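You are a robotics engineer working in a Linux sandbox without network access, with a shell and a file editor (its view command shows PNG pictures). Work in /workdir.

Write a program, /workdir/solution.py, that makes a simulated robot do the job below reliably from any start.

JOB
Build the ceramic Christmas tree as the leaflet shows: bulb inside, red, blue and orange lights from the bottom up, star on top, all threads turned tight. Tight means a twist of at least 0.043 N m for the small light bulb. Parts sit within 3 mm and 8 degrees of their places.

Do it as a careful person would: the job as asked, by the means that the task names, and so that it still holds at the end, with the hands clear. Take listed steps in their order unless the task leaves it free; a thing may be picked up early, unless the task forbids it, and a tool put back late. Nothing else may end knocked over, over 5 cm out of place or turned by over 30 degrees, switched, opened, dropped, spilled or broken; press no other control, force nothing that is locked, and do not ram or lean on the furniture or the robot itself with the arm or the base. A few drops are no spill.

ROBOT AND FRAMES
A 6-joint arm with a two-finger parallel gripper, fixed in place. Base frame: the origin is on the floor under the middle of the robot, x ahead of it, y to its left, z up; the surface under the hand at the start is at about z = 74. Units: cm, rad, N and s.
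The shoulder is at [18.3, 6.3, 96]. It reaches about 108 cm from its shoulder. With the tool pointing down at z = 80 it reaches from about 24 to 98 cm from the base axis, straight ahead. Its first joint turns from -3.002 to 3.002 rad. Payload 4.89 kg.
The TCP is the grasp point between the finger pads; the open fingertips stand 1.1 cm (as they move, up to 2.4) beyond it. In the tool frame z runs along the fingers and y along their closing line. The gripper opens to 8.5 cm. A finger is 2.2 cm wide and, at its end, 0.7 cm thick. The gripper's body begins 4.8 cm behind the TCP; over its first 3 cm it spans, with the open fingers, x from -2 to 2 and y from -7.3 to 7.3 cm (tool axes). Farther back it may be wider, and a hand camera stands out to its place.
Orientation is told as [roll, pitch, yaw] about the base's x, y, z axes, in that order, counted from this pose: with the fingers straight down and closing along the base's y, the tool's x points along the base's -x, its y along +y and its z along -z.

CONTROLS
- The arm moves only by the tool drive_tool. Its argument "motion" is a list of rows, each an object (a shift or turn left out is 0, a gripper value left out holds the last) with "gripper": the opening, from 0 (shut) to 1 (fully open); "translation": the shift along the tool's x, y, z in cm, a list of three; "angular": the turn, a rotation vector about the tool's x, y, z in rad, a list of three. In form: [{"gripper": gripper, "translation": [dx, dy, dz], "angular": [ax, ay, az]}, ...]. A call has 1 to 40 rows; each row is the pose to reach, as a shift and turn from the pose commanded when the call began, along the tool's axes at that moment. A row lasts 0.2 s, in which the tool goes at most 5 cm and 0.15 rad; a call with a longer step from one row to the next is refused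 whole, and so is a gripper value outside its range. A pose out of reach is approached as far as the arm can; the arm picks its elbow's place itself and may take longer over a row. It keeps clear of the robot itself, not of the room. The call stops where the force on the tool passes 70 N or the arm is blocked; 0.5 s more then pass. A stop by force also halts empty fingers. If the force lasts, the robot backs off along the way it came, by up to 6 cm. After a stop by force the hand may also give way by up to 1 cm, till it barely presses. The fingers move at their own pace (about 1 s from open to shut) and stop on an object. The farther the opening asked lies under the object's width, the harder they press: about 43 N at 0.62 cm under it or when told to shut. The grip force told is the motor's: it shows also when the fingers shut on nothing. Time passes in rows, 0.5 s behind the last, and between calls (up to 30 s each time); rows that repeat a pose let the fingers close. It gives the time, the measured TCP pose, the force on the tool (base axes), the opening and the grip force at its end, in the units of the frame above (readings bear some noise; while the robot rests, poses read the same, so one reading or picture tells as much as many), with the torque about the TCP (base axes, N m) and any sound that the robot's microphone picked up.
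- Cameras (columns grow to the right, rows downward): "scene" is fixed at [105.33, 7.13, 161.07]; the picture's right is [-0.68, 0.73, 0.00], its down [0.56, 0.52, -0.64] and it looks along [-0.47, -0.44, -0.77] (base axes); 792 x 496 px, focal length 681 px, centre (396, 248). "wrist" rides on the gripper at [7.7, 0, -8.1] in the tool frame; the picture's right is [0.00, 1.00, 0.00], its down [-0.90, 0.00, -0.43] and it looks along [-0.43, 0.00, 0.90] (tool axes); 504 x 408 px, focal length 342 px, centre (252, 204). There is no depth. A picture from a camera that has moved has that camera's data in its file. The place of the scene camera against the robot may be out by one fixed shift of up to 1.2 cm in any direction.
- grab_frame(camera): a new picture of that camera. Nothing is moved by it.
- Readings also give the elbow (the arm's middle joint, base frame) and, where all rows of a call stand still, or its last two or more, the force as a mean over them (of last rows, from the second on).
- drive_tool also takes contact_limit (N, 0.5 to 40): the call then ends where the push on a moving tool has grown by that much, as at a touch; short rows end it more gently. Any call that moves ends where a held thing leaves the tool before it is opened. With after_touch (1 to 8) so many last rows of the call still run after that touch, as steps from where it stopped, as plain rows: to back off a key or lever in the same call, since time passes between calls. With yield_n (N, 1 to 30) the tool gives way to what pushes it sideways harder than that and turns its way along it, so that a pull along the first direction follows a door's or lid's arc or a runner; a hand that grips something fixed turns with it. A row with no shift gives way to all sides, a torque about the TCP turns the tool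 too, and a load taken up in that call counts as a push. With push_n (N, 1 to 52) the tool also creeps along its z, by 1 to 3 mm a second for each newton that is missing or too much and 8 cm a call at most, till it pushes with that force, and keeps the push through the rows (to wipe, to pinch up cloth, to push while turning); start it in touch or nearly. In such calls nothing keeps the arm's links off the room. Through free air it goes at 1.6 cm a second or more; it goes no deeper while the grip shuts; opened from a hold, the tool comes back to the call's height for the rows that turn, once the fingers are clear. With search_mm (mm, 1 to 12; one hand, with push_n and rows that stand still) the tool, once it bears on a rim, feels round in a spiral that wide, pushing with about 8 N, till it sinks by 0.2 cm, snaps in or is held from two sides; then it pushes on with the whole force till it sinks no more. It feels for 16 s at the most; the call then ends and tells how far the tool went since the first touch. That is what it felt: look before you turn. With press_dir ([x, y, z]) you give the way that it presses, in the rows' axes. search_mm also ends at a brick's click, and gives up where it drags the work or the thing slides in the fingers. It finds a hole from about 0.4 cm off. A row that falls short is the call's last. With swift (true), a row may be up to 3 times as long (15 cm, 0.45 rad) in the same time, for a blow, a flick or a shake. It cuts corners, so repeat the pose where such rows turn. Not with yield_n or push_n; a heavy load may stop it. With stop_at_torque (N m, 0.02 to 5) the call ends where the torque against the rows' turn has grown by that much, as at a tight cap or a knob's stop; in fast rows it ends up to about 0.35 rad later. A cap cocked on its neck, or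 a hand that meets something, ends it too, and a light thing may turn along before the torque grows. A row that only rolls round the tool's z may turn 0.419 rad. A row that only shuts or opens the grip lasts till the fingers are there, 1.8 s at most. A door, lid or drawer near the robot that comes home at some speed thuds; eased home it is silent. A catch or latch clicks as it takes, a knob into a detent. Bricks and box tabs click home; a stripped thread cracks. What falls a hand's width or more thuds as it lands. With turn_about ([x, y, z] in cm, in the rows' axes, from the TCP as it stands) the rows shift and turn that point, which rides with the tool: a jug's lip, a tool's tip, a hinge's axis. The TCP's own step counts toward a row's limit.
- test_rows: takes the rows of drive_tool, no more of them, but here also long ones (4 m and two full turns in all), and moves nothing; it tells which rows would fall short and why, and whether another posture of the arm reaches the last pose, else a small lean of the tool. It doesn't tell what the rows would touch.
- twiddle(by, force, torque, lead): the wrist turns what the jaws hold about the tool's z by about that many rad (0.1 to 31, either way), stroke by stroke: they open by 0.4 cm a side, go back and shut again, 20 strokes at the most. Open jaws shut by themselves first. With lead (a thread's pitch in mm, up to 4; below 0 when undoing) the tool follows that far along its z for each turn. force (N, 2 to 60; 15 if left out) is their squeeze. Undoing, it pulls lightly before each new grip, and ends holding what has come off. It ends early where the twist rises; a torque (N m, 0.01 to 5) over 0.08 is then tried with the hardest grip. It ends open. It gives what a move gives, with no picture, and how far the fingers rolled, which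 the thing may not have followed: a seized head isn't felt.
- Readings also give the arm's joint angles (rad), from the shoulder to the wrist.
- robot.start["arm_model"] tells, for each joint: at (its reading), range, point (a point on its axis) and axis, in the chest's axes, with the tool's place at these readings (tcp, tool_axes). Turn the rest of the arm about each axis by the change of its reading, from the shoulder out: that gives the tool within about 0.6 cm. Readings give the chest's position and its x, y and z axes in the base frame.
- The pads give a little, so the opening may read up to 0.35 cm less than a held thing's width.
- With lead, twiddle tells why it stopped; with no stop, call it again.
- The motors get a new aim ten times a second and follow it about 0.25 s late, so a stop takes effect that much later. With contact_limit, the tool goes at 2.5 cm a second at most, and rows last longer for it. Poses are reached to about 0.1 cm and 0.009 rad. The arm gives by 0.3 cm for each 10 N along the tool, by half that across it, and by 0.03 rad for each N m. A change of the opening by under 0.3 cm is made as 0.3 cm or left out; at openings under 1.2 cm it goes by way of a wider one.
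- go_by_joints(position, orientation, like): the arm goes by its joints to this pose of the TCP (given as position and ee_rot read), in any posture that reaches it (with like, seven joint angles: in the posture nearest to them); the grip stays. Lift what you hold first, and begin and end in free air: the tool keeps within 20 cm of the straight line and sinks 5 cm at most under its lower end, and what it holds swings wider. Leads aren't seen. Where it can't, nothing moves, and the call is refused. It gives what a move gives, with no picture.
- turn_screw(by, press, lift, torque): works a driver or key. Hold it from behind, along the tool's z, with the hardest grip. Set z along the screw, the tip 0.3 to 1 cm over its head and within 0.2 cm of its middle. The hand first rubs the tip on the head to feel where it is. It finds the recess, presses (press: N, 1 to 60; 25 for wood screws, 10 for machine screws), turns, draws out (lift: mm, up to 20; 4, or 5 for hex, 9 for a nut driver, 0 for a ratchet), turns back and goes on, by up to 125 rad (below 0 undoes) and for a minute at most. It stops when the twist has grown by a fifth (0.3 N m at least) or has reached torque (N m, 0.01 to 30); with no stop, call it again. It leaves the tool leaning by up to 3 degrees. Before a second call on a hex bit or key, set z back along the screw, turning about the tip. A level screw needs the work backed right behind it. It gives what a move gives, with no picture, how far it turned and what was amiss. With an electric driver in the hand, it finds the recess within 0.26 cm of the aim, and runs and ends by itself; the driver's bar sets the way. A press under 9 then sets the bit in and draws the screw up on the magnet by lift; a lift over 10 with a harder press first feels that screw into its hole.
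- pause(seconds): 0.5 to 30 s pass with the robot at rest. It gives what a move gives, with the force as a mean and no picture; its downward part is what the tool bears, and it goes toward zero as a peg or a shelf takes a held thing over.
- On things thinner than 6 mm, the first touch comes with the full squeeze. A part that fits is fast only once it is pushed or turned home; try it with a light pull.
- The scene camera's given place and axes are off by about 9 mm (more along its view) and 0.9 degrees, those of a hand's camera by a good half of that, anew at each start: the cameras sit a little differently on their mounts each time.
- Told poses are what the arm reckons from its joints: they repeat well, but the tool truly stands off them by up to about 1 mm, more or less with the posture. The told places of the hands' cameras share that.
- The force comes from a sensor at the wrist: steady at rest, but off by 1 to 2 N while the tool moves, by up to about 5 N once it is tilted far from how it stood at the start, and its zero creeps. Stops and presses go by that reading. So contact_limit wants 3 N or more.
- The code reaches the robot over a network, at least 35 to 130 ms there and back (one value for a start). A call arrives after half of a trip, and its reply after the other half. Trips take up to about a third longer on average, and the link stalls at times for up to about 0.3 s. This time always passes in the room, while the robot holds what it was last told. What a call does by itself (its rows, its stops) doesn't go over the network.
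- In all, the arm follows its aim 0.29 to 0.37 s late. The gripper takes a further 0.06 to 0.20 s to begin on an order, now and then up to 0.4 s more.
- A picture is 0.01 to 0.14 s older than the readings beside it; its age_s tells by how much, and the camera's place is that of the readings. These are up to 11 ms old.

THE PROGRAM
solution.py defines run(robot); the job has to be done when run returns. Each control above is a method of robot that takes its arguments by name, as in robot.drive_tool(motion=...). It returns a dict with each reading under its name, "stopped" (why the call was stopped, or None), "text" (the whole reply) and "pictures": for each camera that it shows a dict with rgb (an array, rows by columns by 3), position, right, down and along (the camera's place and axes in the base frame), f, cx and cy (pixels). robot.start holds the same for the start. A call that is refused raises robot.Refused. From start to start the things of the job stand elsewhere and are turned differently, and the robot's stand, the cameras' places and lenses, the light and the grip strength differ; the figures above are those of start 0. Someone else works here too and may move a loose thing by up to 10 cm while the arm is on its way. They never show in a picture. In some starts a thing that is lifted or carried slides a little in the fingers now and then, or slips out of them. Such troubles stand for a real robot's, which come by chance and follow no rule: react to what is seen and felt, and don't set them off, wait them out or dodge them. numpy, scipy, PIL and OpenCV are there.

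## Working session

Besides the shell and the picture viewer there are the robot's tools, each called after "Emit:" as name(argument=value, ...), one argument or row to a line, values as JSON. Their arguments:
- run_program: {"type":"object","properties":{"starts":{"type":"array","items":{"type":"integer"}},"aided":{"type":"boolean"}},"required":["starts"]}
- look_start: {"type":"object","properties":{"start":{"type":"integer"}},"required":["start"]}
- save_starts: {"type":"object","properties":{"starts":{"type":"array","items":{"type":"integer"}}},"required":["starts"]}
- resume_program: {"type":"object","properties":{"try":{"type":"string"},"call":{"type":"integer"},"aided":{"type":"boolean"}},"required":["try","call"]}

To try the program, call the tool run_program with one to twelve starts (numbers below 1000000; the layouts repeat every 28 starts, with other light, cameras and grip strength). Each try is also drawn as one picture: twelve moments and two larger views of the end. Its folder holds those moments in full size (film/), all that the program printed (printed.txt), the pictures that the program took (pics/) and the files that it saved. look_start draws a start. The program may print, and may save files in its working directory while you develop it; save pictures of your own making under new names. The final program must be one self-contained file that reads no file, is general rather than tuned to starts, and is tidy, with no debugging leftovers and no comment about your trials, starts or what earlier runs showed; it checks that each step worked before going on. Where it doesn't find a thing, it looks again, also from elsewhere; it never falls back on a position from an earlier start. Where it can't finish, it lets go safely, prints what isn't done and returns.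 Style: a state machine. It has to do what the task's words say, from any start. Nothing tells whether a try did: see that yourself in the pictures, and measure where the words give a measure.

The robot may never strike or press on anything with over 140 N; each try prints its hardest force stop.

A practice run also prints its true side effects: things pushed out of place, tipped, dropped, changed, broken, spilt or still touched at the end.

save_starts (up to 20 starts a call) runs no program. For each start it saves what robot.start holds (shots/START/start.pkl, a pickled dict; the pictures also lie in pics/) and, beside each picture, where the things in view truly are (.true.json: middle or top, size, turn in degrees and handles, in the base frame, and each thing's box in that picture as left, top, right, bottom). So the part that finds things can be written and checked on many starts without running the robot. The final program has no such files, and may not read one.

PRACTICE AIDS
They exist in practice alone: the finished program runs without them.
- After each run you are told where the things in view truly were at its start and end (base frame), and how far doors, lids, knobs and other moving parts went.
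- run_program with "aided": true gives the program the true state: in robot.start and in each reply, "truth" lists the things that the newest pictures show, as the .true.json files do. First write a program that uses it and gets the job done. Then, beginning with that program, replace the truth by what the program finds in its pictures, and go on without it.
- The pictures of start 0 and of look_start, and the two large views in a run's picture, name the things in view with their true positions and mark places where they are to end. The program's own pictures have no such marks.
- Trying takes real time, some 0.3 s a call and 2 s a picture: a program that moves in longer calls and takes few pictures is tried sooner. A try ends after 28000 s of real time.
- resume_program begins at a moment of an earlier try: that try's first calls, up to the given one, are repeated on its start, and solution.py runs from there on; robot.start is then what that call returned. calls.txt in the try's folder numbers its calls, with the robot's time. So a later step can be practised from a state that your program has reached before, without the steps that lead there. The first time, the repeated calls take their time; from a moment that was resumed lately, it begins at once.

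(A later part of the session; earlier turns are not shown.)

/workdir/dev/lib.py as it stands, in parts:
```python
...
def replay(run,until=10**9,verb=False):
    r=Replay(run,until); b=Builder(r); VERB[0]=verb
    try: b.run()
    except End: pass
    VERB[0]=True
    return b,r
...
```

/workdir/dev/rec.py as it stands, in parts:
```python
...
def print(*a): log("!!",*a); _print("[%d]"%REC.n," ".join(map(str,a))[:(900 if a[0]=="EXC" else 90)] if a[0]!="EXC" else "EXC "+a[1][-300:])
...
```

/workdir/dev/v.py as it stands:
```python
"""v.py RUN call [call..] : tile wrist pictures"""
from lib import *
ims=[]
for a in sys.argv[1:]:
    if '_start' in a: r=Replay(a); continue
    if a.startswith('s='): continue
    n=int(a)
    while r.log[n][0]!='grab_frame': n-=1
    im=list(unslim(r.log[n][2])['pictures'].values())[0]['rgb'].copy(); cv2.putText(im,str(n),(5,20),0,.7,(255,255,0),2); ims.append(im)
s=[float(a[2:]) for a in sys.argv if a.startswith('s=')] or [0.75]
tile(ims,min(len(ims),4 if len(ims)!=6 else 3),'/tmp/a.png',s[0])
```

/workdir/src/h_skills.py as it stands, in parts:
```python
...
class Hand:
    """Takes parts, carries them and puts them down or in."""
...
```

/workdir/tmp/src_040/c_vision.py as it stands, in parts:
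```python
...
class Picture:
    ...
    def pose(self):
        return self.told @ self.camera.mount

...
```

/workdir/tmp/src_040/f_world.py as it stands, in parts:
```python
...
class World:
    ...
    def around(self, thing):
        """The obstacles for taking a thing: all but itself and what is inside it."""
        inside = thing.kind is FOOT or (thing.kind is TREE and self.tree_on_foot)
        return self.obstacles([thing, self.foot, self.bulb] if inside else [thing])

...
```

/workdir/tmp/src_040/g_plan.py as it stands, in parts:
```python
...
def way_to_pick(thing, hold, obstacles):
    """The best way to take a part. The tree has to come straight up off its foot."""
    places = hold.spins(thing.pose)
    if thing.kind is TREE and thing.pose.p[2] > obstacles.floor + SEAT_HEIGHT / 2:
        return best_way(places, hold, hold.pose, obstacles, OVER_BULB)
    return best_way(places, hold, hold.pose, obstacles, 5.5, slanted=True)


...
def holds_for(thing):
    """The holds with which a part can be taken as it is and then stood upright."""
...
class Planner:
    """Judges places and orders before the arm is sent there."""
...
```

```bash
cd /workdir; cat src/f_world.py
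```

```text
# ---------------------------------------------------------------------------------------------
# What stands where
# ---------------------------------------------------------------------------------------------

TABLE_HEIGHT = 74.0     # a first guess; it is measured on the board
TALLEST = 30.0          # nothing on the table is taller
REACH = 110.0
TOP = len(SOCKETS)      # the star's place, numbered after the sockets
PLACES = range(TOP + 1)


def seat(tree, place):
    """The kind of part that belongs at a numbered place on the tree, and its pose there."""
    if place == TOP:
        return Thing(STAR, tree @ Pose((TREE_HEIGHT - STAR.stem) * UP))
    colour, socket = SOCKETS[place]
    return Thing(LIGHTS[colour], tree @ Pose(socket - LIGHTS[colour].stem * UP))


class World:
    """What is known of the table and the things on it."""

    def __init__(self):
        self.table = TABLE_HEIGHT
        self.corners = None     # of the table top
        self.stand = (ARM_BASE + ring(25.0, 0.0))[:, :2]    # round the room that the robot takes
        self.fence = None
        self.leaflet = self.board = self.foot = self.tree = None
        self.blocks = []
        self.loose = []         # lights, bulb and star that are not built in
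        self.bulb = None        # the bulb, once it is in its socket
        self.bulb_tight = False
        self.fitted = set()     # the places on the tree that have their part

    @property
    def tree_on_foot(self):
        return self.tree is not None and self.tree.pose.p[2] > self.table + SEAT_HEIGHT / 2

    def things(self, without=()):
        """All that is on the table but these; the parts on the tree go with it."""
        things = [self.leaflet, self.board, self.foot, self.tree, self.bulb]
        things = [thing for thing in things + self.blocks + self.loose
                  if thing is not None and thing not in without]
        if self.tree in things:
            things += [seat(self.tree.pose, place) for place in self.fitted]
        return things

    def remove(self, thing):
        self.loose = [other for other in self.loose if other is not thing]
        self.foot, self.tree, self.bulb = (None if other is thing else other
                                           for other in (self.foot, self.tree, self.bulb))

    def put(self, thing):
        if thing.kind is FOOT:
            self.foot = thing
        elif thing.kind is TREE:
            self.tree = thing
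        else:
            self.loose.append(thing)

    def move_tree(self, pose):
        """Take a new measure of the tree, turned by the quarter that keeps its places' numbers."""
        if self.tree is None:
            self.tree = Thing(TREE, pose)
        quarters = np.round(wrap(self.tree.pose.yaw - pose.yaw) / (np.pi / 2))
        self.tree.pose = pose @ upright((0.0, 0.0, 0.0), quarters * np.pi / 2)

    def obstacles(self, without=(), extra=()):
        things = self.things(without) + list(extra)
        return Obstacles(np.vstack([thing.surface for thing in things]), self.table, self.fence)

    def around(self, thing):
        """The obstacles for taking a thing: all but itself and what is inside it."""
        inside = thing.kind is FOOT or (thing.kind is TREE and self.tree_on_foot)
        return self.obstacles([thing, self.foot, self.bulb] if inside else [thing])

    def headroom(self):
        """Obstacles for as long as the places of the things are not known."""
        return Obstacles(ARM_BASE[None], self.table + TALLEST - 2.5, self.fence)

    def on_table(self, points, margin=0.0):
        return depth_within(self.corners, points) > margin

    def free_spots(self, radius, without=()):
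        """Points of the table top that have this much free room round them."""
        spots = np.stack(np.meshgrid(*map(np.arange, self.corners.min(0), self.corners.max(0),
                                          (1.5, 1.5)), [self.table]), -1).reshape(-1, 3)
        taken = np.vstack([thing.surface for thing in self.things(without)])
        free = cKDTree(taken[:, :2]).query(spots[:, :2])[0] > radius
        return spots[free & self.on_table(spots, radius + 1.0)]

    def trace_table(self, pictures):
        everywhere = ARM_BASE[:2] + 1.25 * REACH * np.array([[-0.5, -1.0], [1.0, 1.0]])
        corners = Chart(pictures, self.table, everywhere).outline()
        if corners is None or len(corners) < 3:
            raise Setback("the table is not in view")
        self.corners = corners
        self.draw_fence(4.0)

    def draw_fence(self, margin):
        """Walls may stand anywhere but over the table and between its front and the robot."""
        hull = ConvexHull(self.corners)
        lengths = norm(np.diff(self.corners[hull.simplices], axis=1))[:, 0]
        front = hull.equations[np.argmax(lengths * (hull.equations @ [*ARM_BASE[:2], 1.0] > 0))]
        edge = self.corners[self.corners @ front[:2] + front[2] > -10.0]
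        self.fence = Fence(self.corners, np.vstack([edge, self.stand]), margin)

    def settled(self, kind, pose):
        """A measured pose, put right by the fact that the part stands or lies on something."""
        spot = pose @ (kind.spot * UP)
        if pose.tilt < 0.3 and pose.p[2] < self.table + 0.45:
            return upright((spot[0], spot[1], self.table), pose.yaw)
        if pose.tilt < 0.2 and self.in_hole(Thing(kind, pose)):
            return upright((spot[0], spot[1], self.table + WOOD_HEIGHT - kind.stem), pose.yaw)
        for height in self.table + kind.grip.width / 2 + np.array([0.0, WOOD_HEIGHT]):
            if pose.tilt > 1.2 and -1.0 < spot[2] - height < kind.grip.width / 2:
                axis = pose.axis * [1.0, 1.0, kind in LIGHTS.values()]
                return pose.turned(swing(pose.axis, axis), spot).shifted((height - spot[2]) * UP)
        return pose

    def in_hole(self, thing):
        """Whether the stem of a small part is in a hole of the board or of a block."""
        mouths = [*(self.board.pose @ BOARD_HOLES),
                  *(block.pose @ (WOOD_HEIGHT * UP) for block in self.blocks)]
        return norm(np.array(mouths) - thing.pose @ (thing.kind.stem * UP)).min() < 0.45

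    def perched(self):
        """Lights that lean on something, and may fall at a touch."""
        return [thing for thing in self.loose if thing.kind in LIGHTS.values()
                and 0.1 < thing.pose.tilt < 0.9 and not self.in_hole(thing)]

    def may_be_loose(self, kind, place):
        """Whether a small part that is not built in can be at this place."""
        if not self.on_table(place) or norm(self.leaflet.pose @ LEAFLET_FACE - place).min() < 0.9:
            return False
        if kind is BULB:
            return not self.bulb_tight and place[2] < self.table + 7.0
        if self.tree is not None and apart(place, self.tree.pose.p) < TREE_RADIUS + 2.0:
            *lights, star = (norm(seat(self.tree.pose, index).spot - place) for index in PLACES)
            return min(lights) > 0.7 and star > 1.5
        return place[2] < self.table + 8.0

    def find_loose(self, pictures):
        """The small parts that two or more of the pictures show anywhere but in their places."""
        found = []
        for kind in SMALL_KINDS:
            for place, views in triangulate(kind, pictures, self.table, self.table + TALLEST):
                if (self.may_be_loose(kind, place)
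                        and all(norm(place - other.spot) > 1.1 for other in found)):
                    pose, share = measure_small(kind, place, views, self.table)
                    if share > (0.65 if kind in LIGHTS.values() and len(views) < 4 else 0.5):
                        found.append(Thing(kind, self.settled(kind, pose)))
        return found

    def missing(self):
        """The kinds of small parts of which fewer are known than the tree needs."""
        needed = collections.Counter([BULB] + [seat(Pose(), place).kind for place in PLACES])
        return list(needed - collections.Counter(thing.kind for thing in self.things()))


def in_frame(pose, points):
    """Which points the hand camera shows well from this tool pose, with the fingers open."""
    local = (pose @ WRIST_CAMERA).inverse() @ points
    across, down = np.abs(local[:, 0]) / local[:, 2], local[:, 1] / local[:, 2]
    return ((local[:, 2] > 0) & (norm(local) < 66.0) & (across < 0.68) & (down > -0.54)
            & ((down < 0.12) | ((across < 0.28) & (down < 0.5))))


def look_at(target, distance, heading, lean):
    """The tool pose from which the hand camera has the target just above the fingers."""
    camera = Pose(R=hand_axes(heading, lean)) @ WRIST_CAMERA
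    return Pose(target - camera @ (distance * unit([0.0, -0.1, 1.0])), hand_axes(heading, lean))


class Scout:
    """Takes the pictures from which the world is known."""

    def __init__(self, arm, world):
        self.arm, self.world = arm, world
        self.chance = np.random.default_rng(1)      # so that each new look is from elsewhere
        self.calibrated = False

    def leave_start(self):
        """Trace the table from afar, and draw the arm in from wherever a wall may be."""
        arm, world = self.arm, self.world
        scene = arm.scene_picture()
        arm.scene_camera.balance([scene])
        world.trace_table([scene])
        arm.move(self.place_above(arm.aim), 2.5)
        parts = np.vstack([arm.pose.p, Posture([arm.pose]).links[0]])
        world.stand = np.vstack([world.stand, *(parts[:, None] + ring(8.0, 0.0, 8))[..., :2]])
        world.draw_fence(4.0)

    def place_above(self, axes):
        """A pose over everything on the table, drawn in as far as reach and walls ask for."""
        here, inward = self.arm.pose.p, -level(Posture([self.arm.pose]).pan[0])
        top = np.r_[here[:2], max(here[2], self.world.table + TALLEST + 5.0)]
        goals = [Pose(top + step * inward, axes)
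                 for step in np.arange(0.0, max(apart(here, ARM_BASE) - 32.0, 1.0), 2.0)]
        gaps = self.world.headroom().gaps(goals, FULL_OPENING)
        return goals[np.argmax(np.minimum(gaps, 1.5) + np.minimum(Posture(goals).spare, 1.0))]

    def rise(self):
        """Go up to above everything on the table."""
        arm, world = self.arm, self.world
        if arm.pose.p[2] > world.table + TALLEST + 4.5:
            return
        goal = self.place_above(hand_axes(bearing(arm.pose.p - ARM_BASE)))
        if world.board is None or find_path(arm.pose, goal, world.obstacles(), arm.opening) is None:
            arm.move(self.place_above(arm.aim), 0.5, touch=10.0)
        else:
            arm.travel(goal, world.obstacles())

    def sweep(self):
        """Pictures from above that show each part of the table from several sides."""
        arm, world = self.arm, self.world
        scene, pictures, poses = arm.scene_picture(), [], []
        for _ in range(14):
            whole = cv2.boxPoints(cv2.minAreaRect(np.float32(world.corners))).astype(float)
            spots = np.c_[self.chance.uniform(whole.min(0), whole.max(0), (900, 2)),
                          np.full(900, world.table)]
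            spots = spots[(depth_within(whole, spots) > 0.0) & (apart(spots, ARM_BASE) < REACH)]
            options = [Pose(spot + (TALLEST + self.chance.uniform(4.0, 11.0)) * UP, hand_axes(
                bearing(spot - ARM_BASE) + self.chance.uniform(-2.0, 2.0),
                self.chance.uniform(-0.4, 0.3))) for spot in spots]
            spots[::4, 2] += TREE_HEIGHT
            counts = sum((in_frame(pose, spots) for pose in poses), np.zeros(len(spots), int))
            worth = np.interp(counts, [0, 1, 2, 3], [1.0, 1.0, 0.5, 0.0]) / len(spots)
            worth[~world.on_table(spots, -3.0)] *= 5.0      # corners that have not been traced
            obstacles, here = world.headroom(), station(arm.pose)
            options = [pose for pose, gap in zip(options, obstacles.gaps(options, FULL_OPENING))
                       if gap > 2.9 and all(apart((pose @ WRIST_CAMERA).p, picture.pose.p) > 14.0
                                            for picture in pictures)]
            gains = [worth @ in_frame(pose, spots) for pose in options]
            if not options or max(gains) < 0.035:
                break
            pose = max(zip(options, gains), key=lambda option: option[1] * (
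                1.0 - 0.003 * effort(station(option[0]), here)))[0]
            if not arm.try_travel(pose, obstacles, FULL_OPENING):
                continue
            poses.append(pose)
            pictures.append(arm.picture())
            if not self.calibrated:
                arm.camera.balance(pictures)
                world.trace_table([scene] + pictures)
        world.draw_fence(1.0)
        return scene, pictures

    def circle(self, target, distance, count, radius=1.5, variety=0.6, obstacles=None):
        """Pictures of a thing of this radius from sides that are `variety` rad apart."""
        arm, obstacles = self.arm, obstacles or self.world.obstacles()
        ranges = self.chance.uniform(1.0, 1.9, 700)
        options = [look_at(target, distance * factor, self.chance.uniform(-np.pi, np.pi),
                           self.chance.uniform(-0.45, 0.6)) for factor in ranges]
        eyes = np.array([(pose @ WRIST_CAMERA).p for pose in options])
        usable = obstacles.gaps(options, FULL_OPENING, raised=2.5) > 2.0
        usable[usable] = obstacles.in_sight(eyes[usable], target, radius)
        options = [pose for pose, good in zip(options, usable) if good]
        if len(options) < count:
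            raise Setback("no place to look from")
        stations, sights = np.array([station(pose) for pose in options]), eyes[usable] - target
        drawback = 0.4 * ranges[usable]
        drawback += np.maximum(angle_between(sights, UP) - 0.75, 0.0)
        novelty, chosen = np.full(len(options), variety), []
        for _ in range(count):
            last = stations[chosen[-1]] if chosen else station(arm.pose)
            chosen.append(np.argmax(novelty - drawback - 0.003 * effort(stations, last)))
            turn = np.abs(stations[:, 3] - stations[chosen[-1], 3]) if count > 4 else 0.0
            novelty = np.minimum(novelty, angle_between(sights, sights[chosen[-1]]) + 0.25 * turn)
        pictures = []
        while chosen:
            chosen.sort(key=lambda index: -effort(stations[index], station(arm.pose)))
            if arm.try_travel(options[chosen.pop()], obstacles, FULL_OPENING):
                pictures.append(arm.picture())
        if len(pictures) < max(count - 1, 2):
            raise Setback("no free way to a place to look from")
        return pictures

    def survey(self):
        """Find everything anew."""
        world = self.world
        if world.corners is None:
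            self.leave_start()
        self.rise()
        scene, pictures = self.sweep()
        rough = self.find(TREE, Chart([scene] + pictures, world.table, world.corners), [0.0])
        pictures += self.circle(rough.pose.p + 10.0 * UP, 32.0, 2, obstacles=world.headroom())
        self.find_large(Chart(pictures, world.table, world.corners))
        if not self.calibrated:
            pictures += self.calibrate()
        for thing in [world.leaflet] + world.blocks:
            thing.pose = measure_flat(thing, pictures, 1.5 * ON_TABLE, 9.0)[0]
        world.board.pose = measure_board(world.board.pose, pictures)[0]
        world.loose = world.find_loose(pictures)
        if world.tree_on_foot or world.fitted:
            self.inspect_tree()
        if not world.tree_on_foot:
            self.inspect_foot()
        self.search(pictures)

    def search(self, pictures):
        """Look from other places, and under the branches, for as long as a part is missing."""
        world = self.world
        for _ in range(2):
            if not world.missing():
                return
            log('missing', [kind.name for kind in world.missing()])
            pictures += self.sweep()[1]
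            for spot in world.foot.pose @ ring(FOOT_RADIUS + 1.2, 1.0, 6):
                with contextlib.suppress(Setback):
                    pictures += self.circle(spot, 22.0, 2)
            world.loose = [thing for thing in world.find_loose(pictures)
                           if thing.kind is not BULB or world.bulb is None]

    @staticmethod
    def find(kind, chart, yaws, avoid=()):
        pose, score = chart.search(kind, yaws, avoid)
        if score < (0.3 if kind is TREE else 0.5):
            raise Setback(f"the {kind.name} is not to be seen")
        return Thing(kind, pose)

    def find_large(self, chart):
        world = self.world
        rough = self.find(TREE, chart, [0.0]).pose.p
        views = [picture for picture in chart.pictures if picture.shows(rough + 8.0 * UP)]
        heights = [world.table] + [world.table + SEAT_HEIGHT] * world.bulb_tight
        pose, count = measure_tree(rough, heights, views)
        if count < 7:
            raise Setback("the tree is not to be seen standing")
        world.move_tree(pose)
        treeless = Chart(chart.pictures, world.table, world.corners, world.tree)
        world.leaflet = self.find(LEAFLET, treeless, np.arange(0.0, 2 * np.pi, 0.04))
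        if not world.tree_on_foot:
            world.foot = self.find(FOOT, chart, [0.0])
        elif apart(world.foot.pose.p, pose.p) > 3.5:
            world.foot.pose = upright((*pose.p[:2], world.table))
        board = self.find(BOARD, chart, np.arange(0.0, np.pi, 0.06))
        world.board, world.blocks = board, []
        avoid = [(board.pose @ [x, 0.0, 0.0], 9.0) for x in (-2.0, 2.0)]
        for _ in range(2):
            pose, score = chart.search(BLOCK, np.arange(0.0, np.pi / 2, 0.13), avoid)
            world.blocks += [Thing(BLOCK, pose)] * int(score > 0.5)
            avoid.append((pose.p, 5.5))

    def calibrate(self):
        """Learn how the hand camera sits, and the height of the table, from the board."""
        world, camera = self.world, self.arm.camera
        unknown = [Thing(STAR, block.pose.shifted(0.8 * UP)) for block in world.blocks]
        pictures = self.circle(world.board.pose @ (WOOD_HEIGHT * UP), 22.0, 7, variety=1.5,
                               obstacles=world.obstacles(extra=unknown))
        pose, self.calibrated = calibrate(camera, world.board.pose, pictures)
        if not self.calibrated:
            camera.mount = Pose()
            raise Setback("the holes of the board do not fit the pictures")
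        for thing in [world.leaflet, world.foot] + world.blocks:
            thing.pose.p[2] = pose.p[2]
        world.board.pose, world.table = pose, pose.p[2]
        return pictures

    def inspect(self, thing):
        """Measure a loose part, and its neighbours, from near by; False if it has moved."""
        world, before = self.world, thing.spot
        others = [other for other in world.loose + [world.bulb] if other not in (None, thing)]
        fresh = [seen for seen in world.find_loose(self.circle(before, 17.0, 2, 3.2, 0.55))
                 if not any(other.kind is seen.kind and norm(other.spot - seen.spot) < 1.2
                            for other in others)]
        same = min((seen for seen in fresh if seen.kind is thing.kind), default=None,
                   key=lambda seen: norm(seen.spot - before))
        if same is None:
            raise Setback(f"the {thing.kind.name} is not where it was")
        thing.pose = same.pose
        world.loose += [seen for seen in fresh if seen is not same and seen.kind is not BULB]
        return norm(thing.spot - before) < 1.0

    def inspect_foot(self):
        """Measure the foot, and see whether the bulb is in its socket."""
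        world = self.world
        pictures = self.circle(world.foot.pose @ (SOCKET_HEIGHT * UP), 20.0, 3, radius=5.5)
        for reach in (14.0, 5.0):
            world.foot.pose, share = measure_flat(world.foot, pictures, reach=reach)
        if share < 0.5:
            raise Setback("the foot is not where it was")
        if socket_is_empty(world.foot.pose, pictures):
            world.bulb, world.bulb_tight = None, False
        else:
            depth = THREAD_LENGTH if world.bulb_tight else BULB.stem
            world.bulb = Thing(BULB, world.foot.pose @ Pose((SOCKET_HEIGHT - depth) * UP))
            world.loose = [thing for thing in world.loose if thing.kind is not BULB]

    def inspect_star(self):
        """Measure the star on the top of the tree."""
        place = seat(self.world.tree.pose, TOP)
        pose, share = measure_small(STAR, place.spot, self.circle(place.spot, 17.0, 2, 4.0, 0.7),
                                    place.pose.p[2])
        if share < 0.5:
            raise Setback("the star is not on the tree")
        return Thing(STAR, pose)

    def inspect_tree(self):
        """Measure the tree, and see which of its places have their part."""
        world = self.world
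        known, in_work = world.tree.pose, world.tree_on_foot or world.fitted
        pictures = self.circle(known @ (12.0 * UP), 27.0, 4 if in_work else 2,
                               radius=19.0, variety=0.9)
        pose, count = measure_tree(known.p, [known.p[2]], pictures, 1.5)
        if count < 3 * len(pictures):
            raise Setback("the tree is not where it was")
        world.move_tree(pose)
        if in_work:
            bare = Obstacles(world.tree.surface, world.table, world.fence)
            for place in PLACES:
                part = seat(world.tree.pose, place)
                views = [picture for picture in pictures if picture.shows(part.spot, 20)
                         and bare.in_sight(picture.pose.p, part.spot, 0.7)[0]]
                stray = any(norm(thing.spot - part.spot) < 1.6 for thing in world.loose)
                if stray or (views and not shows_colour(part, views)):
                    world.fitted.discard(place)
                elif views:
                    world.fitted.add(place)
```

```bash
cd /workdir; cat src/g_plan.py; cd dev; python tr.py 041_start156
```

```text
# ---------------------------------------------------------------------------------------------
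# Choosing how to hold a part and where to put the hand
# ---------------------------------------------------------------------------------------------

SPINS = np.arange(32) * np.pi / 16
FRONT_LEANS = (0.12, 0.25, 0.4, 0.6)
LEANS = {"light": (0.4, 0.6, 0.8, 1.0), "star": (0.0, 0.2, 0.4, 0.6, 0.8),
         "tree": (0.0, 0.2, 0.4, 0.6, 0.8, 0.95, 1.1, 1.2), "foot": (0.0, 0.15, 0.3, 0.45, 0.6),
         "bulb": (0.0, 0.3, 0.6), "lying": (0.7, 0.85, 1.0, 1.15)}
SLANTS = (-1.05, -0.87, -0.57, -0.27, 0.0, 0.3, 0.7, 1.0)   # of the hand, to shift a lying part
OVER_BULB = 8.0     # how far above its seat the tree is clear of the bulb


class Hold:
    """A way to hold a part. `lean` is the angle between its axis and the hand's.

    The part sits so far out on the pads that they reach no lower than it has room for. A light
    may instead be held at the pads' `front` edge, which keeps the fingers off the branches. A
    part that lies in a tight spot may be held in one `corner` of the pads (-1 or 1), or at their
    very ends, so that the hand can be `tipped` to a side. A lying part is raked if the pads meet
    it slantwise or at its points, so that it turns as they close.
    """

    def __init__(self, kind, lean, lying_grip=None, front=False, corner=0, tipped=False):
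        self.kind, self.lean, self.tipped = kind, lean, tipped
        self.grip, self.lying = lying_grip or kind.grip, lying_grip is not None
        self.rakes = self.lying and (lying_grip is not kind.lying_grip or kind is STAR)
        self.opening = self.grip.width + (2.0 if kind is TREE else 0.6 if corner or tipped else 1.0)
        self.release = max(self.opening, 6.0 if kind is STAR and self.lying else 0.0)
        slant, room, deepest = lean, kind.room, 1.0
        if self.lying:
            slant = lean - np.copysign(np.pi / 2, lean)
            room = (kind.grip.width / 2 - 0.16) * (0.5 if tipped else 1.0)
            deepest = kind.grip.width / 2 - 0.26
        inset = min(deepest, room / (1.1 * abs(np.sin(slant)) + np.cos(slant)))
        across = 1.1 * (1 - inset) * np.sign(slant)
        if front:
            across, inset = 0.5 * lean - 0.5, 0.55
        if corner:
            across, inset = 0.8 * corner, min(inset, 0.55)
        closed = kind.grip.width if self.rakes else self.grip.width
        self.contact = np.array([across, 0.0, fingertip(closed) - inset])
        self.pose = Pose(self.contact) @ (self.grip.frame @ Pose(R=hand_axes(0.0, lean))).inverse()

    def depth(self, held, hole):
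        """How deep the part can go into a hole before the pads are near its rim."""
        tip = fingertip(self.grip.width)
        edge = held.inverse() @ line([-1.1, 0.0, tip], [1.1, 0.0, tip], 0.1)
        return np.min(edge[norm(edge[:, :2]) < hole.rim, 2] - 0.2, initial=self.kind.stem)

    def spins(self, pose):
        """The part's pose, turned about its axis in each way in which the hand can have it."""
        angles = (0.0, np.pi) if self.kind is STAR else SPINS
        if self.lying:
            flat = bearing(-np.sign(self.lean) * UP @ pose.R) - self.kind.lying_grip.frame.yaw
            angles = flat + np.array([-0.16, -0.11, 0.11, 0.16] if self.tipped else [0.0])
        return [pose @ upright((0.0, 0.0, 0.0), angle) for angle in angles]


class Hole:
    """Where a part goes in."""

    def __init__(self, mouth, radius=None, colour=None, rim=3.0, yaws=SPINS, rise=3.4):
        self.mouth = mouth
        self.radius = radius    # if it shows as a dark dot
        self.colour = colour    # of what is round it, if it is known by that
        self.rim = rim          # how far out the pads have to stay above the mouth
        self.yaws = yaws        # how the part may be turned in it
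        self.rise = rise        # from how far above its place the part goes straight down


class Way:
    """A hand pose with a free, straight way between it and `hand` shifted by `exit`."""

    def __init__(self, place, hand, exit, worth):
        self.place, self.hand, self.exit, self.worth = place, hand, exit, worth

    @property
    def hover(self):
        return self.hand.shifted(self.exit)


def best_way(places, hold, held, obstacles, rise, slanted=False):
    """The roomiest way for the hand with the part, `held` so, at one of these poses; or None."""
    ways = [Way(place, place @ held.inverse(), rise * UP, 0.0) for place in places]
    if slanted:
        slants = [(1.0, 0.8, -0.05)] + [(0.6, 1.5, -0.3)] * hold.lying
        ways += [Way(way.place, way.hand, rise * (up * UP - out * way.hand.axis * [1, 1, 0]), worth)
                 for way in ways for up, out, worth in slants]
    gaps, load = np.full(len(ways), 0.9), Thing(hold.kind, held)
    for share in (0.0, 1.0, 0.15, 0.3, 0.5, 0.75):
        poses = [way.hand.shifted(share * way.exit) for way in ways]
        found = obstacles.gaps(poses, hold.opening, load if share * rise > 2.2 else None)
        if hold.rakes and slanted and share == 0.0:
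            found = np.min([found] + [obstacles.gaps(poses, opening) for opening
                                      in np.arange(hold.kind.grip.width, hold.opening, 1.0)], 0)
        gaps = np.minimum(gaps, found + (0.3 if share == 0.0 else 0.0))
        keep = (found > 0.14) & (Posture(poses).spare > 0.4)
        ways, gaps = [way for way, good in zip(ways, keep) if good], gaps[keep]
        if not ways:
            return None
    posture = Posture([way.hover for way in ways])
    for way, worth in zip(ways, gaps + 0.05 * np.minimum(posture.spare, 5.0)
                          - 0.04 * np.abs(posture.roll)):
        way.worth += worth
    return max(ways, key=lambda way: way.worth)


def way_to_pick(thing, hold, obstacles):
    """The best way to take a part. The tree has to come straight up off its foot."""
    places = hold.spins(thing.pose)
    if thing.kind is TREE and thing.pose.p[2] > obstacles.floor + SEAT_HEIGHT / 2:
        return best_way(places, hold, hold.pose, obstacles, OVER_BULB)
    return best_way(places, hold, hold.pose, obstacles, 5.5, slanted=True)


def way_to_hole(hole, hold, held, obstacles):
    """The best way to put the part upright into a hole."""
    places = [upright(hole.mouth - hold.depth(held, hole) * UP, yaw) for yaw in hole.yaws]
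    return best_way(places, hold, held, obstacles, hole.rise)


def holds_for(thing):
    """The holds with which a part can be taken as it is and then stood upright."""
    kind, name = thing.kind, thing.kind.name.split()[-1]
    if thing.lies:
        leans = [np.pi / 2] if kind is STAR else LEANS["lying"]
        return [Hold(kind, lean, kind.lying_grip) for lean in leans]
    holds = [Hold(kind, lean, front=True) for lean in FRONT_LEANS if name == "light"]
    return holds + [Hold(kind, lean) for lean in LEANS[name]]


def shifting_holds(kind, grip):
    """The holds with which a lying part can be taken and laid down elsewhere."""
    holds = [Hold(kind, side * (np.pi / 2 + slant), grip) for side in (-1, 1) for slant in SLANTS]
    for lean in (np.pi / 2, -np.pi / 2):
        holds += [Hold(kind, lean, grip, corner=corner) for corner in (-1, 1)]
        holds += [Hold(kind, lean * share, grip, tipped=True) for share in (0.8, 1.0, 1.2)
                  if kind is not STAR and grip is kind.lying_grip]
    return holds


def raking_holds(kind):
    """Holds that close slantwise on a lying part, so that the fingers can run along a wall."""
    holds = []
    for angle in np.arange(12) * np.pi / 12:
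        frame = Pose(kind.spot * UP, kind.lying_grip.frame.R @ rotation([angle, 0.0, 0.0]))
        across = (frame.inverse() @ kind.surface)[:, 1]
        middle = Pose([0.0, (across.min() + across.max()) / 2, 0.0])
        holds += shifting_holds(kind, Grip(frame @ middle, np.ptp(across)))
    return holds


def lean_worth(hold):
    """A moderate lean lets the camera see the end of a light and keeps the pads well on it."""
    if hold.rakes:
        return -0.3 * abs(abs(hold.lean) - np.pi / 2) - 0.1 * hold.grip.width
    if hold.lying:
        return -0.45 * abs(abs(hold.lean) - 0.8)
    return -0.45 * abs(hold.lean - 0.3 * (hold.kind in LIGHTS.values()))


def best_hold(holds, *way_finders):
    """The hold for which all these functions find the best ways, with its worth; or None."""
    best = None
    for hold in holds:
        worths = []
        for find in way_finders:
            way = find(hold)
            if way is None:
                break
            worths.append(way.worth)
        else:
            worth = min(worths) + 0.2 * np.mean(worths) + lean_worth(hold)
            if best is None or worth > best[1]:
                best = hold, worth
    return best


def easy_to_take(thing, obstacles):
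    """Whether the hand has ample room to take a part so that it can be stood upright."""
    holds = [max(holds_for(thing), key=lean_worth)] if thing.lies else holds_for(thing)
    ways = (way_to_pick(thing, hold, obstacles) for hold in holds)
    return any(way and way.worth > 0.5 and abs(Posture([way.hand]).roll[0]) < 2.0 for way in ways)


def collar_of(foot, yaws=SPINS):
    """The collar on the foot, which the tree goes over."""
    return Hole(foot @ ((SEAT_HEIGHT + TREE.stem) * UP), yaws=yaws, rise=OVER_BULB)


def hole_of(tree, place):
    """The hole at a numbered place of the tree. The star stands in line with two red lights."""
    if place == TOP:
        return Hole(tree @ (TREE_HEIGHT * UP), yaws=tree.yaw + np.arange(4) * np.pi / 2)
    mouth = tree @ SOCKETS[place][1]
    return Hole(mouth, SOCKET_RADIUS, rim=0.5,
                yaws=bearing(tree.p - mouth) + np.linspace(-0.3, 0.3, 7))


class Planner:
    """Judges places and orders before the arm is sent there."""

    CLEARING = 11.6     # loose parts this near the tree's axis are in its way

    def __init__(self, world):
        self.world = world

    def fixed(self, *extra):
        """Obstacles as they will be once the parts have been taken from where they are."""
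        world = self.world
        lights = [thing for thing in world.loose if thing.kind is not STAR]
        return world.obstacles(lights + [world.foot, world.tree, world.bulb], extra)

    def tree_worth(self, pose):
        """How well the hand gets at the worst place of a tree that stands so; None if not."""
        tree, worst = Thing(TREE, pose), np.inf
        places = sorted(PLACES, key=lambda place: -apart(seat(pose, place).spot, ARM_BASE))
        obstacles = self.fixed(tree)
        for place in places:
            found = best_hold(holds_for(seat(pose, place))[:4], lambda hold: way_to_hole(
                hole_of(pose, place), hold, hold.pose, obstacles))
            if found is None:
                return None
            worst = min(worst, found[1])
        return worst

    def tree_yaws(self, site):
        """Yaws (within a quarter turn) at which a tree on this site can be finished, best first."""
        yaws = np.arange(6) * np.pi / 12
        worths = [self.tree_worth(upright(site + SEAT_HEIGHT * UP, yaw)) for yaw in yaws]
        return sorted(((worth, yaw) for worth, yaw in zip(worths, yaws) if worth is not None),
                      reverse=True)

    def can_screw(self, site):
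        """Whether the upright hand can turn freely over a bulb in a foot on this site."""
        world = self.world
        outward = bearing(site - ARM_BASE)
        hands = [Pose(site + height * UP, hand_axes(outward + turn))
                 for height in (8.5, 14.0) for turn in np.linspace(-2.4, 2.4, 13)]
        obstacles = world.obstacles([world.foot, world.bulb])
        return obstacles.gaps(hands, 4.0).min() > 0.6 and Posture(hands).spare.min() > 1.0

    def in_the_way(self, site):
        """The lights (and a fallen star) that are too near a site, or lie on the foot."""
        world = self.world
        return [thing for thing in world.loose
                if (thing.kind in LIGHTS.values() or thing.kind is STAR and thing.lies)
                and (apart(thing.spot, site) < self.CLEARING
                     or apart(thing.spot, world.foot.pose.p) < FOOT_RADIUS)]

    def choose_site(self):
        """Where the tree is to be built: where the foot stands, unless that is out of reach."""
        world = self.world
        here = world.foot.pose.p
        lights = [thing for thing in world.loose if thing.kind in LIGHTS.values()]
        spots = world.free_spots(FOOT_RADIUS + 2.0, lights + [world.foot, world.bulb])
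        tall = np.vstack([thing.surface for thing in world.things() if thing.kind in (STAR, TREE)])
        spots = spots[cKDTree(tall[:, :2]).query(spots[:, :2])[0] > TREE_RADIUS + 3.0]
        spots = spots[(apart(spots, ARM_BASE) < 84.0) & (apart(spots, here) > 2.5)]
        costs = apart(spots, here) + [3.0 * len(self.in_the_way(spot)) for spot in spots]
        tried = []
        for site in [here, *spots[np.argsort(costs)]]:
            if len(tried) > 40 or any(apart(site, other) < 2.5 for other in tried):
                continue
            tried.append(site)
            if self.can_screw(site):
                yaws = self.tree_yaws(site)
                if len(yaws) >= 2 and yaws[0][0] > 0.6:
                    return site.copy()
        raise Setback("there is no place at which the hand gets at all sides of the tree")

    def way_to_rest(self, thing, hold, held, site):
        """A way to put a part down, the same way up, on a free spot where it is easy to take."""
        world, kind = self.world, thing.kind
        spots = world.free_spots(11.0 if kind.weight else 4.5)
        if site is not None and kind is not FOOT:
            spots = spots[apart(spots, site) > (21.0 if kind is TREE else 15.0)]
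        costs = (np.abs(apart(spots, ARM_BASE) - 60.0) + 0.3 * apart(spots, thing.spot)
                 + 2.0 * np.maximum(24.0 - world.fence.depth(spots), 0.0)
                 + 2.0 * np.maximum(9.0 - depth_within(world.corners, spots), 0.0))
        obstacles = world.obstacles([thing])
        for spot in spots[np.argsort(costs)][:90:3]:
            shift = spot - np.r_[thing.spot[:2], thing.surface[:, 2].min()]
            places = [thing.pose.turned(rotation(turn * UP), thing.spot).shifted(shift)
                      for turn in SPINS[::2]]
            if best_way(places, hold, held, obstacles, 5.0) is None:
                continue
            places = [place for place in places if easy_to_take(Thing(kind, place), obstacles)]
            way = best_way(places, hold, held, obstacles, 5.0) if places else None
            if way is not None:
                return way
        return None

    def free_board_holes(self):
        world = self.world
        return [Hole(mouth, BOARD_HOLE_RADIUS) for mouth in world.board.pose @ BOARD_HOLES
                if all(apart(mouth, thing.spot) > 2.5 for thing in world.loose)]

    def next_light(self, colour):
        """(light, hold, place) for the next light of a colour; hold and place may be None."""
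        world = self.world
        lights = [thing for thing in world.loose if thing.kind is LIGHTS[colour]]
        places = [place for place, socket in enumerate(SOCKETS)
                  if socket[0] == colour and place not in world.fitted]
        if len(lights) < len(places):
            raise Setback(f"a {colour} light is not to be seen")
        holds, everything = holds_for(seat(world.tree.pose, places[0])), world.obstacles()
        to_socket = {place: {hold: way_to_hole(hole_of(world.tree.pose, place), hold, hold.pose,
                                               everything) for hold in holds} for place in places}
        table = {}
        for light in lights:
            around = world.obstacles([light])
            to_light = {hold: None if light.lies else way_to_pick(light, hold, around)
                        for hold in holds}
            for place in places:
                table[light, place] = best_hold(holds, to_light.get, to_socket[place].get)
        order = max(itertools.permutations(lights, len(places)), key=lambda order: sum(
            -5.0 if table[pair] is None else table[pair][1] for pair in zip(order, places)))
        pairs = [pair for pair in zip(order, places) if table[pair] is not None]
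        if not pairs:
            return order[0], None, None
        light, place = max(pairs, key=lambda pair: table[pair][1])
        return light, table[light, place][0], place


== 041_start156
```

```bash
cd /workdir/dev; cat lib.py; cat calls.py; python calls.py 041_start156 420 432
```

```text
"""exec the parts into this namespace"""
import glob,sys,pickle,json,time
for _f in sorted(glob.glob('/workdir/src/[a-z]_*.py')):
    exec(compile(open(_f).read(),_f,'exec'))
np.set_printoptions(precision=2,suppress=True,linewidth=170)
def tile(ims,cols,out,scale=1):
    ims=[cv2.resize(i,None,fx=scale,fy=scale,interpolation=cv2.INTER_AREA if scale<1 else cv2.INTER_CUBIC) for i in ims]
    h=max(i.shape[0] for i in ims); w=max(i.shape[1] for i in ims)
    o=np.zeros((-(-len(ims)//cols)*h,cols*w,3),np.uint8)
    for k,i in enumerate(ims): o[k//cols*h:k//cols*h+i.shape[0],k%cols*w:k%cols*w+i.shape[1]]=i
    cv2.imwrite(out,o[:,:,::-1])
def unslim(rep):
    rep=dict(rep)
    if rep.get('pictures'): rep['pictures']={k:{**v,'rgb':cv2.imdecode(v['rgb'],1)} for k,v in rep['pictures'].items()}
    return rep
def load(run):
    """returns camera, scene pictures, wrist pictures (with .truth .hand .call), truth of start"""
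    log=pickle.load(open(f'/workdir/runs/{run}/log.pkl','rb')); cam,sc=Camera(),Camera(); S,W=[],[]; T={}
    for n,(name,kw,rep) in enumerate(log):
        if 'position' in rep: pose=Pose(rep['position'],Rotation.from_euler('xyz',rep['ee_rot']).as_matrix()@FINGERS_DOWN); op=float(np.clip(rep['opening'],0,8.5))
        for t in rep.get('truth',[]): T[(t['name'],tuple(np.round(t['centre'])))]=t
        if name=='grab_frame':
            rep=unslim(rep)
            if 'scene' in rep['pictures']: S.append(Picture(rep['pictures']['scene'],sc))
            else:
                P=Picture(rep['pictures']['wrist'],cam,[pose@p for p in finger_pieces(op)]); P.hand=pose; P.call=n; P.truth=rep.get('truth'); W.append(P)
    sc.balance(S[:1]); cam.balance(W[:8])
    return cam,S,W,list(T.values())
def draw(P,things,im=None,col=(255,0,255)):
    im=P.rgb.copy() if im is None else im
    for th in things:
        if th.kind.outline:
            for _,px,_,_ in contour(P,th.kind.outline,th.pose):
                for u in px: cv2.circle(im,tuple(np.round(u).astype(int)),0,col,1)
    return im
VERB=[True]
class End(BaseException): pass
class Replay:
    """feeds recorded replies; raises End at call `until`"""
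    class Refused(Exception): pass
    def __init__(s,run,until=10**9):
        s.log=pickle.load(open(f'/workdir/runs/{run}/log.pkl','rb')); s.n=0; s.until=min(until,len(s.log)-1); s.start=unslim(s.log[0][2]); s.warned=False
    def __getattr__(s,name):
        def call(**kw):
            if s.n>=s.until: s.next=(name,kw); raise End
            s.n+=1; nm,k,rep=s.log[s.n]
            if nm!=name: print('DIVERGED',s.n,nm,name); raise End
            if nm=='drive_tool' and not s.warned and (len(k['motion'])!=len(kw['motion']) or np.abs(np.array(k['motion'][-1].get('translation',0))-kw['motion'][-1].get('translation',0)).max()>0.3):
                print('differs at',s.n); s.warned=True
            return unslim(rep)
        return call
    def truth(s,upto=None):
        T={}
        for n,(name,kw,rep) in enumerate(s.log[:upto or s.n+1]):
            for t in rep.get('truth') or []: T[(t['name'],tuple(np.round(np.array(t['centre'])/2)))]=t
        return list(T.values())
def log(*a):
    if VERB[0]: print('   log:',*a)
def replay(run,until=10**9,verb=False):
    r=Replay(run,until); b=Builder(r); VERB[0]=verb
    try: b.run()
    except End: pass
    VERB[0]=True
    return b,r
def surveyed(run):
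    r=Replay(run); b=Builder(r); b.scout.survey(); return b,r
def stored_world(run):
    d=pickle.load(open(f'/workdir/tmp/world_{run}.pkl','rb')); K={k.name:k for k in SMALL_KINDS+[LEAFLET,BOARD,FOOT,TREE,BLOCK]}
    w=World(); w.table,w.corners,w.stand,w.fitted=d['table'],d['corners'],d['stand'],d['fitted']; w.draw_fence(1.0)
    T=[Thing(K[n],Pose(p,R)) for n,p,R in d['things']]; w.leaflet,w.board,w.foot,w.tree,w.bulb=T[:5]; w.blocks=[t for t in T if t.kind is BLOCK]; w.loose=[t for t in T[5:] if t.kind is not BLOCK]; w.bulb_tight=True
    return w
"""calls.py RUN lo hi [name] : brief of recorded calls"""
import pickle,numpy as np,sys
L=pickle.load(open(f'../runs/{sys.argv[1]}/log.pkl','rb')); name=sys.argv[4] if len(sys.argv)>4 else '#'
for i in range(int(sys.argv[2]),min(int(sys.argv[3])+1,len(L))):
    n,kw,r=L[i]; g=kw.get('motion',[{}])[0].get('gripper')
    if n=='grab_frame': print(i,'pic',[(t['centre'],t['yaw'],t.get('tilt'),t.get('foot_top_z')) for t in r.get('truth') or [] if name in t['name'] and 'holder' not in t['name']])
    else: print(i,n[:5],len(kw.get('motion',[])),kw.get('contact_limit',''),'' if g is None else 'g%.2f'%(g*8.5),r.get('position'),r.get('opening'),r.get('grip_force'),r.get('contact_force'),(r.get('stopped') or '')[:40])
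420 drive 4   [56.24, -55.2, 95.16] 1.27 18.2 [-0.6, -0.5, -0.1] 
421 drive 17 4.0  [56.22, -55.21, 93.5] 1.27 18.4 [-0.6, -0.8, 0.2] stopped in row 15: the force on the tool
422 drive 2  g2.28 [56.22, -55.21, 93.5] 2.23 0.0 [-0.5, -0.6, -0.1] 
423 drive 6   [56.21, -55.22, 96.91] 2.23 0.1 [-0.8, -0.1, -0.6] 
424 pic []
425 drive 13   [66.08, -71.89, 84.62] 2.23 0.0 [-0.5, -0.5, 0.1] 
426 drive 2  g8.50 [66.09, -71.89, 84.61] 8.49 0.0 [-0.5, -0.5, 0.2] 
427 pic []
428 drive 17   [68.14, -71.21, 84.53] 8.49 0.1 [-0.4, -1.2, 0.6] 
429 pic []
430 drive 15   [59.68, -60.07, 108.88] 8.49 0.1 [-0.6, -0.7, -0.3] 
431 pic []
432 drive 6   [56.05, -51.37, 113.77] 8.49 0.0 [-0.9, -1.1, -0.3] 
```

```bash
cd /workdir/dev; python calls.py 041_start156 424 429 orange;  python calls.py 041_start156 466 469 orange; python calls.py 041_start156 508 522 orange; python v.py 041_start156 427 429 467 469 s=1
```

```text
424 pic [([56.9, -55.0, 91.5], 74.0, 0, [89.6, 93.4]), ([60.0, -49.6, 91.5], -23.0, 0, [89.6, 93.4]), ([67.7, -72.3, 75.9], 169.0, 0, [74.0, 77.8]), ([41.0, -36.2, 75.9], -53.0, 0, [74.0, 77.8])]
425 drive 13   [66.08, -71.89, 84.62] 2.23 0.0 [-0.5, -0.5, 0.1] 
426 drive 2  g8.50 [66.09, -71.89, 84.61] 8.49 0.0 [-0.5, -0.5, 0.2] 
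427 pic [([56.9, -55.0, 91.5], 74.0, 0, [89.6, 93.4]), ([60.0, -49.6, 91.5], -23.0, 0, [89.6, 93.4]), ([67.7, -72.3, 75.9], 169.0, 0, [74.0, 77.8]), ([41.0, -36.2, 75.9], -53.0, 0, [74.0, 77.8])]
428 drive 17   [68.14, -71.21, 84.53] 8.49 0.1 [-0.4, -1.2, 0.6] 
429 pic [([56.9, -55.0, 91.5], 74.0, 0, [89.6, 93.4]), ([60.0, -49.6, 91.5], -23.0, 0, [89.6, 93.4]), ([67.7, -72.3, 75.9], 169.0, 0, [74.0, 77.8]), ([41.0, -36.2, 75.9], -53.0, 0, [74.0, 77.8])]
466 drive 15   [67.34, -72.04, 84.51] 8.49 0.0 [-0.7, -0.7, 0.4] 
467 pic [([56.9, -55.0, 91.5], 74.0, 0, [89.6, 93.4]), ([60.0, -49.6, 91.5], -23.0, 0, [89.6, 93.4]), ([67.7, -72.3, 75.9], 169.0, 0, [74.0, 77.8]), ([41.0, -36.2, 75.9], -53.0, 0, [74.0, 77.8])]
468 drive 21   [68.31, -68.87, 83.53] 8.49 0.1 [-1.0, -1.4, 0.3] 
469 pic [([56.9, -55.0, 91.5], 74.0, 0, [89.6, 93.4]), ([60.0, -49.6, 91.5], -23.0, 0, [89.6, 93.4]), ([67.7, -72.3, 75.9], 169.0, 0, [74.0, 77.8]), ([41.0, -36.2, 75.9], -53.0, 0, [74.0, 77.8])]
508 drive 9   [64.79, -72.09, 83.7] 8.49 0.0 [-0.5, -0.3, -0.3] 
509 pic [([56.9, -55.0, 91.5], 74.0, 0, [89.6, 93.4]), ([60.0, -49.6, 91.5], -23.0, 0, [89.6, 93.4]), ([67.7, -72.3, 75.9], 169.0, 0, [74.0, 77.8]), ([41.0, -36.2, 75.9], -53.0, 0, [74.0, 77.8])]
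510 drive 17   [68.48, -70.49, 84.64] 8.49 0.0 [-1.0, -1.5, 1.2] 
511 pic [([56.9, -55.0, 91.5], 74.0, 0, [89.6, 93.4]), ([60.0, -49.6, 91.5], -23.0, 0, [89.6, 93.4]), ([67.7, -72.3, 75.9], 169.0, 0, [74.0, 77.8]), ([41.0, -36.2, 75.9], -53.0, 0, [74.0, 77.8])]
512 drive 2  g2.28 [68.47, -70.5, 84.65] 2.23 0.0 [-0.9, -1.3, 1.2] 
513 drive 21   [67.02, -71.88, 83.26] 2.23 0.0 [-0.4, -0.6, 0.2] 
514 pic [([56.9, -55.0, 91.5], 74.0, 0, [89.6, 93.4]), ([60.0, -49.6, 91.5], -23.0, 0, [89.6, 93.4]), ([67.7, -72.3, 75.9], 169.0, 0, [74.0, 77.8]), ([41.0, -36.2, 75.9], -53.0, 0, [74.0, 77.8])]
515 drive 4   [67.02, -72.03, 81.86] 2.23 0.1 [-0.7, -0.3, 0.0] 
516 drive 3   [67.02, -72.04, 81.87] 2.23 0.0 [-0.7, -0.4, 0.2] 
517 drive 3   [67.04, -71.87, 81.98] 2.23 0.0 [-0.6, -0.4, 0.1] 
518 drive 3   [67.04, -71.88, 81.88] 2.23 0.0 [-0.4, -0.7, -0.3] 
519 drive 3   [66.94, -71.95, 81.88] 2.23 0.1 [-0.5, -0.7, 0.2] 
520 drive 3   [67.07, -71.97, 81.92] 2.23 0.0 [-0.2, 0.0, -0.2] 
521 drive 12 5.0  [67.02, -71.96, 77.82] 2.23 0.1 [-0.7, -0.3, 0.0] 
522 drive 2  g0.75 [67.02, -71.97, 77.82] 1.24 18.9 [-0.3, -0.4, -0.1] 
```

View /tmp/a.png

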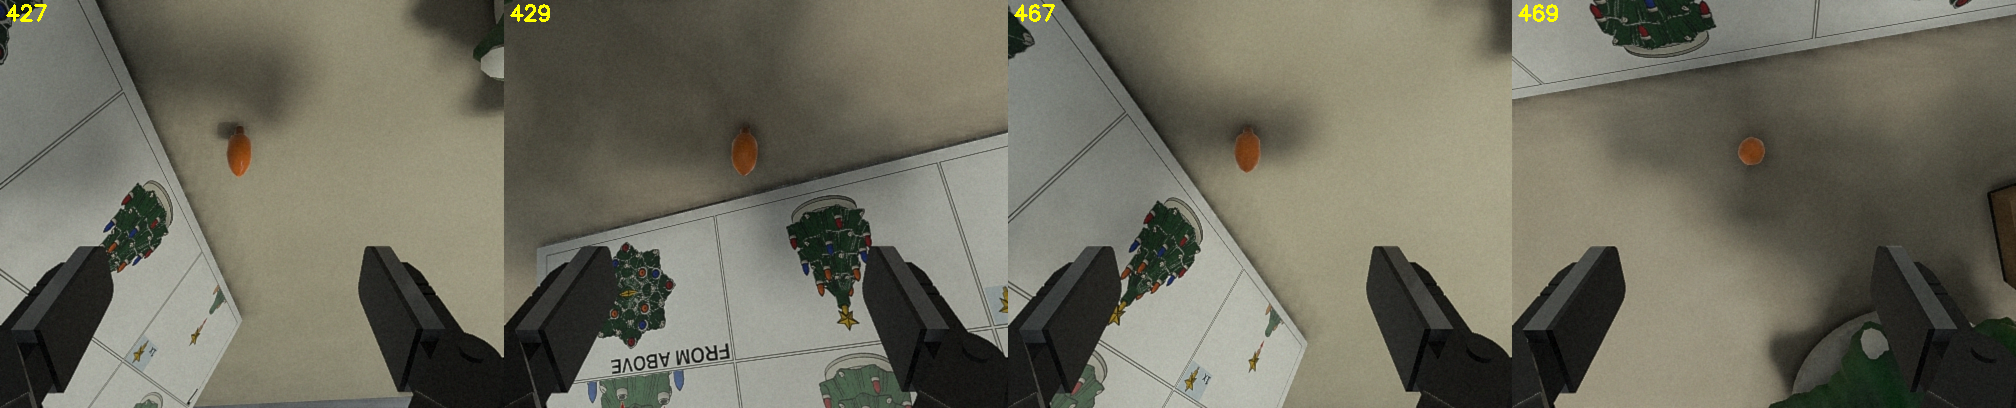

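```bash
cd /workdir/dev; cat > /tmp/t1.py <<'E'
from lib import *
import builtins
orig=Hand.grasp
def g(self,thing,hold):
    way = way_to_pick(thing, hold, self.world.around(thing))
    if way is None:
        print('FAIL',thing.pose.p,thing.pose.tilt,thing.pose.yaw,hold.lean,hold.contact)
        print([ (round(h.lean,2), None if (w:=way_to_pick(thing,h,self.world.around(thing))) is None else round(w.worth,2)) for h in holds_for(thing)])
        print([(t.kind.name,t.spot) for t in self.world.loose])
    return orig(self,thing,hold)
Hand.grasp=g
on=Planner.next_light
def nl(self,c):
    r=on(self,c)
    if c=='orange': print('plan',r[0].pose.p,r[0].pose.yaw,r[1] and r[1].lean,r[2], r[1] and way_to_pick(r[0],r[1],self.world.around(r[0])).worth)
    return r
Planner.next_light=nl
t=time.time()
b,r=replay('041_start156',640)
print(time.time()-t)
E
cp /tmp/t1.py t1.py; timeout 570 python t1.py
```

```text
survey: the foot is not where it was
plan [ 47.94 -33.03  73.93] 0.7895543839966852 0.12 9 1.1475794989454022
plan [ 37.52 -31.54  73.93] -2.3481360111704044 0.12 10 1.1465720786550495
plan [ 67.72 -72.2   73.93] -0.0002702770332822246 0.12 8 0.8636234533115973
FAIL [ 67.77 -72.21  73.93] 0.0 -1.1055679490152722e-05 0.12 [-0.44  0.    1.85]
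[(0.12, None), (0.25, np.float64(1.0)), (0.4, np.float64(1.12)), (0.6, np.float64(1.12)), (0.4, np.float64(1.12)), (0.6, np.float64(1.13)), (0.8, np.float64(1.11)), (1.0, None)]
[('orange light', array([ 40.98, -36.14,  76.08])), ('orange light', array([ 67.77, -72.21,  76.08])), ('star', array([ 51.58, -64.94,  78.38]))]
fit_light: the hand does not get at the orange light
plan [ 67.73 -72.23  73.93] 0.0002607529999715302 0.12 8 0.8622662918086725
FAIL [ 67.74 -72.25  73.93] 0.0 -2.3549533189595064 0.12 [-0.44  0.    1.85]
[(0.12, None), (0.25, np.float64(0.99)), (0.4, np.float64(1.12)), (0.6, np.float64(1.12)), (0.4, np.float64(1.12)), (0.6, np.float64(1.13)), (0.8, np.float64(1.11)), (1.0, None)]
[('orange light', array([ 41.  , -36.11,  76.08])), ('orange light', array([ 67.74, -72.25,  76.08])), ('star', array([ 51.59, -64.94,  78.38]))]
fit_light: the hand does not get at the orange light
plan [ 67.74 -72.24  73.93] -2.3669531408819866 0.25 8 0.9971442071436286
plan [ 40.99 -36.16  73.93] 3.140642326466895 0.12 11 1.1462011699774122
check: a part is missing from the tree
85.56419157981873
```

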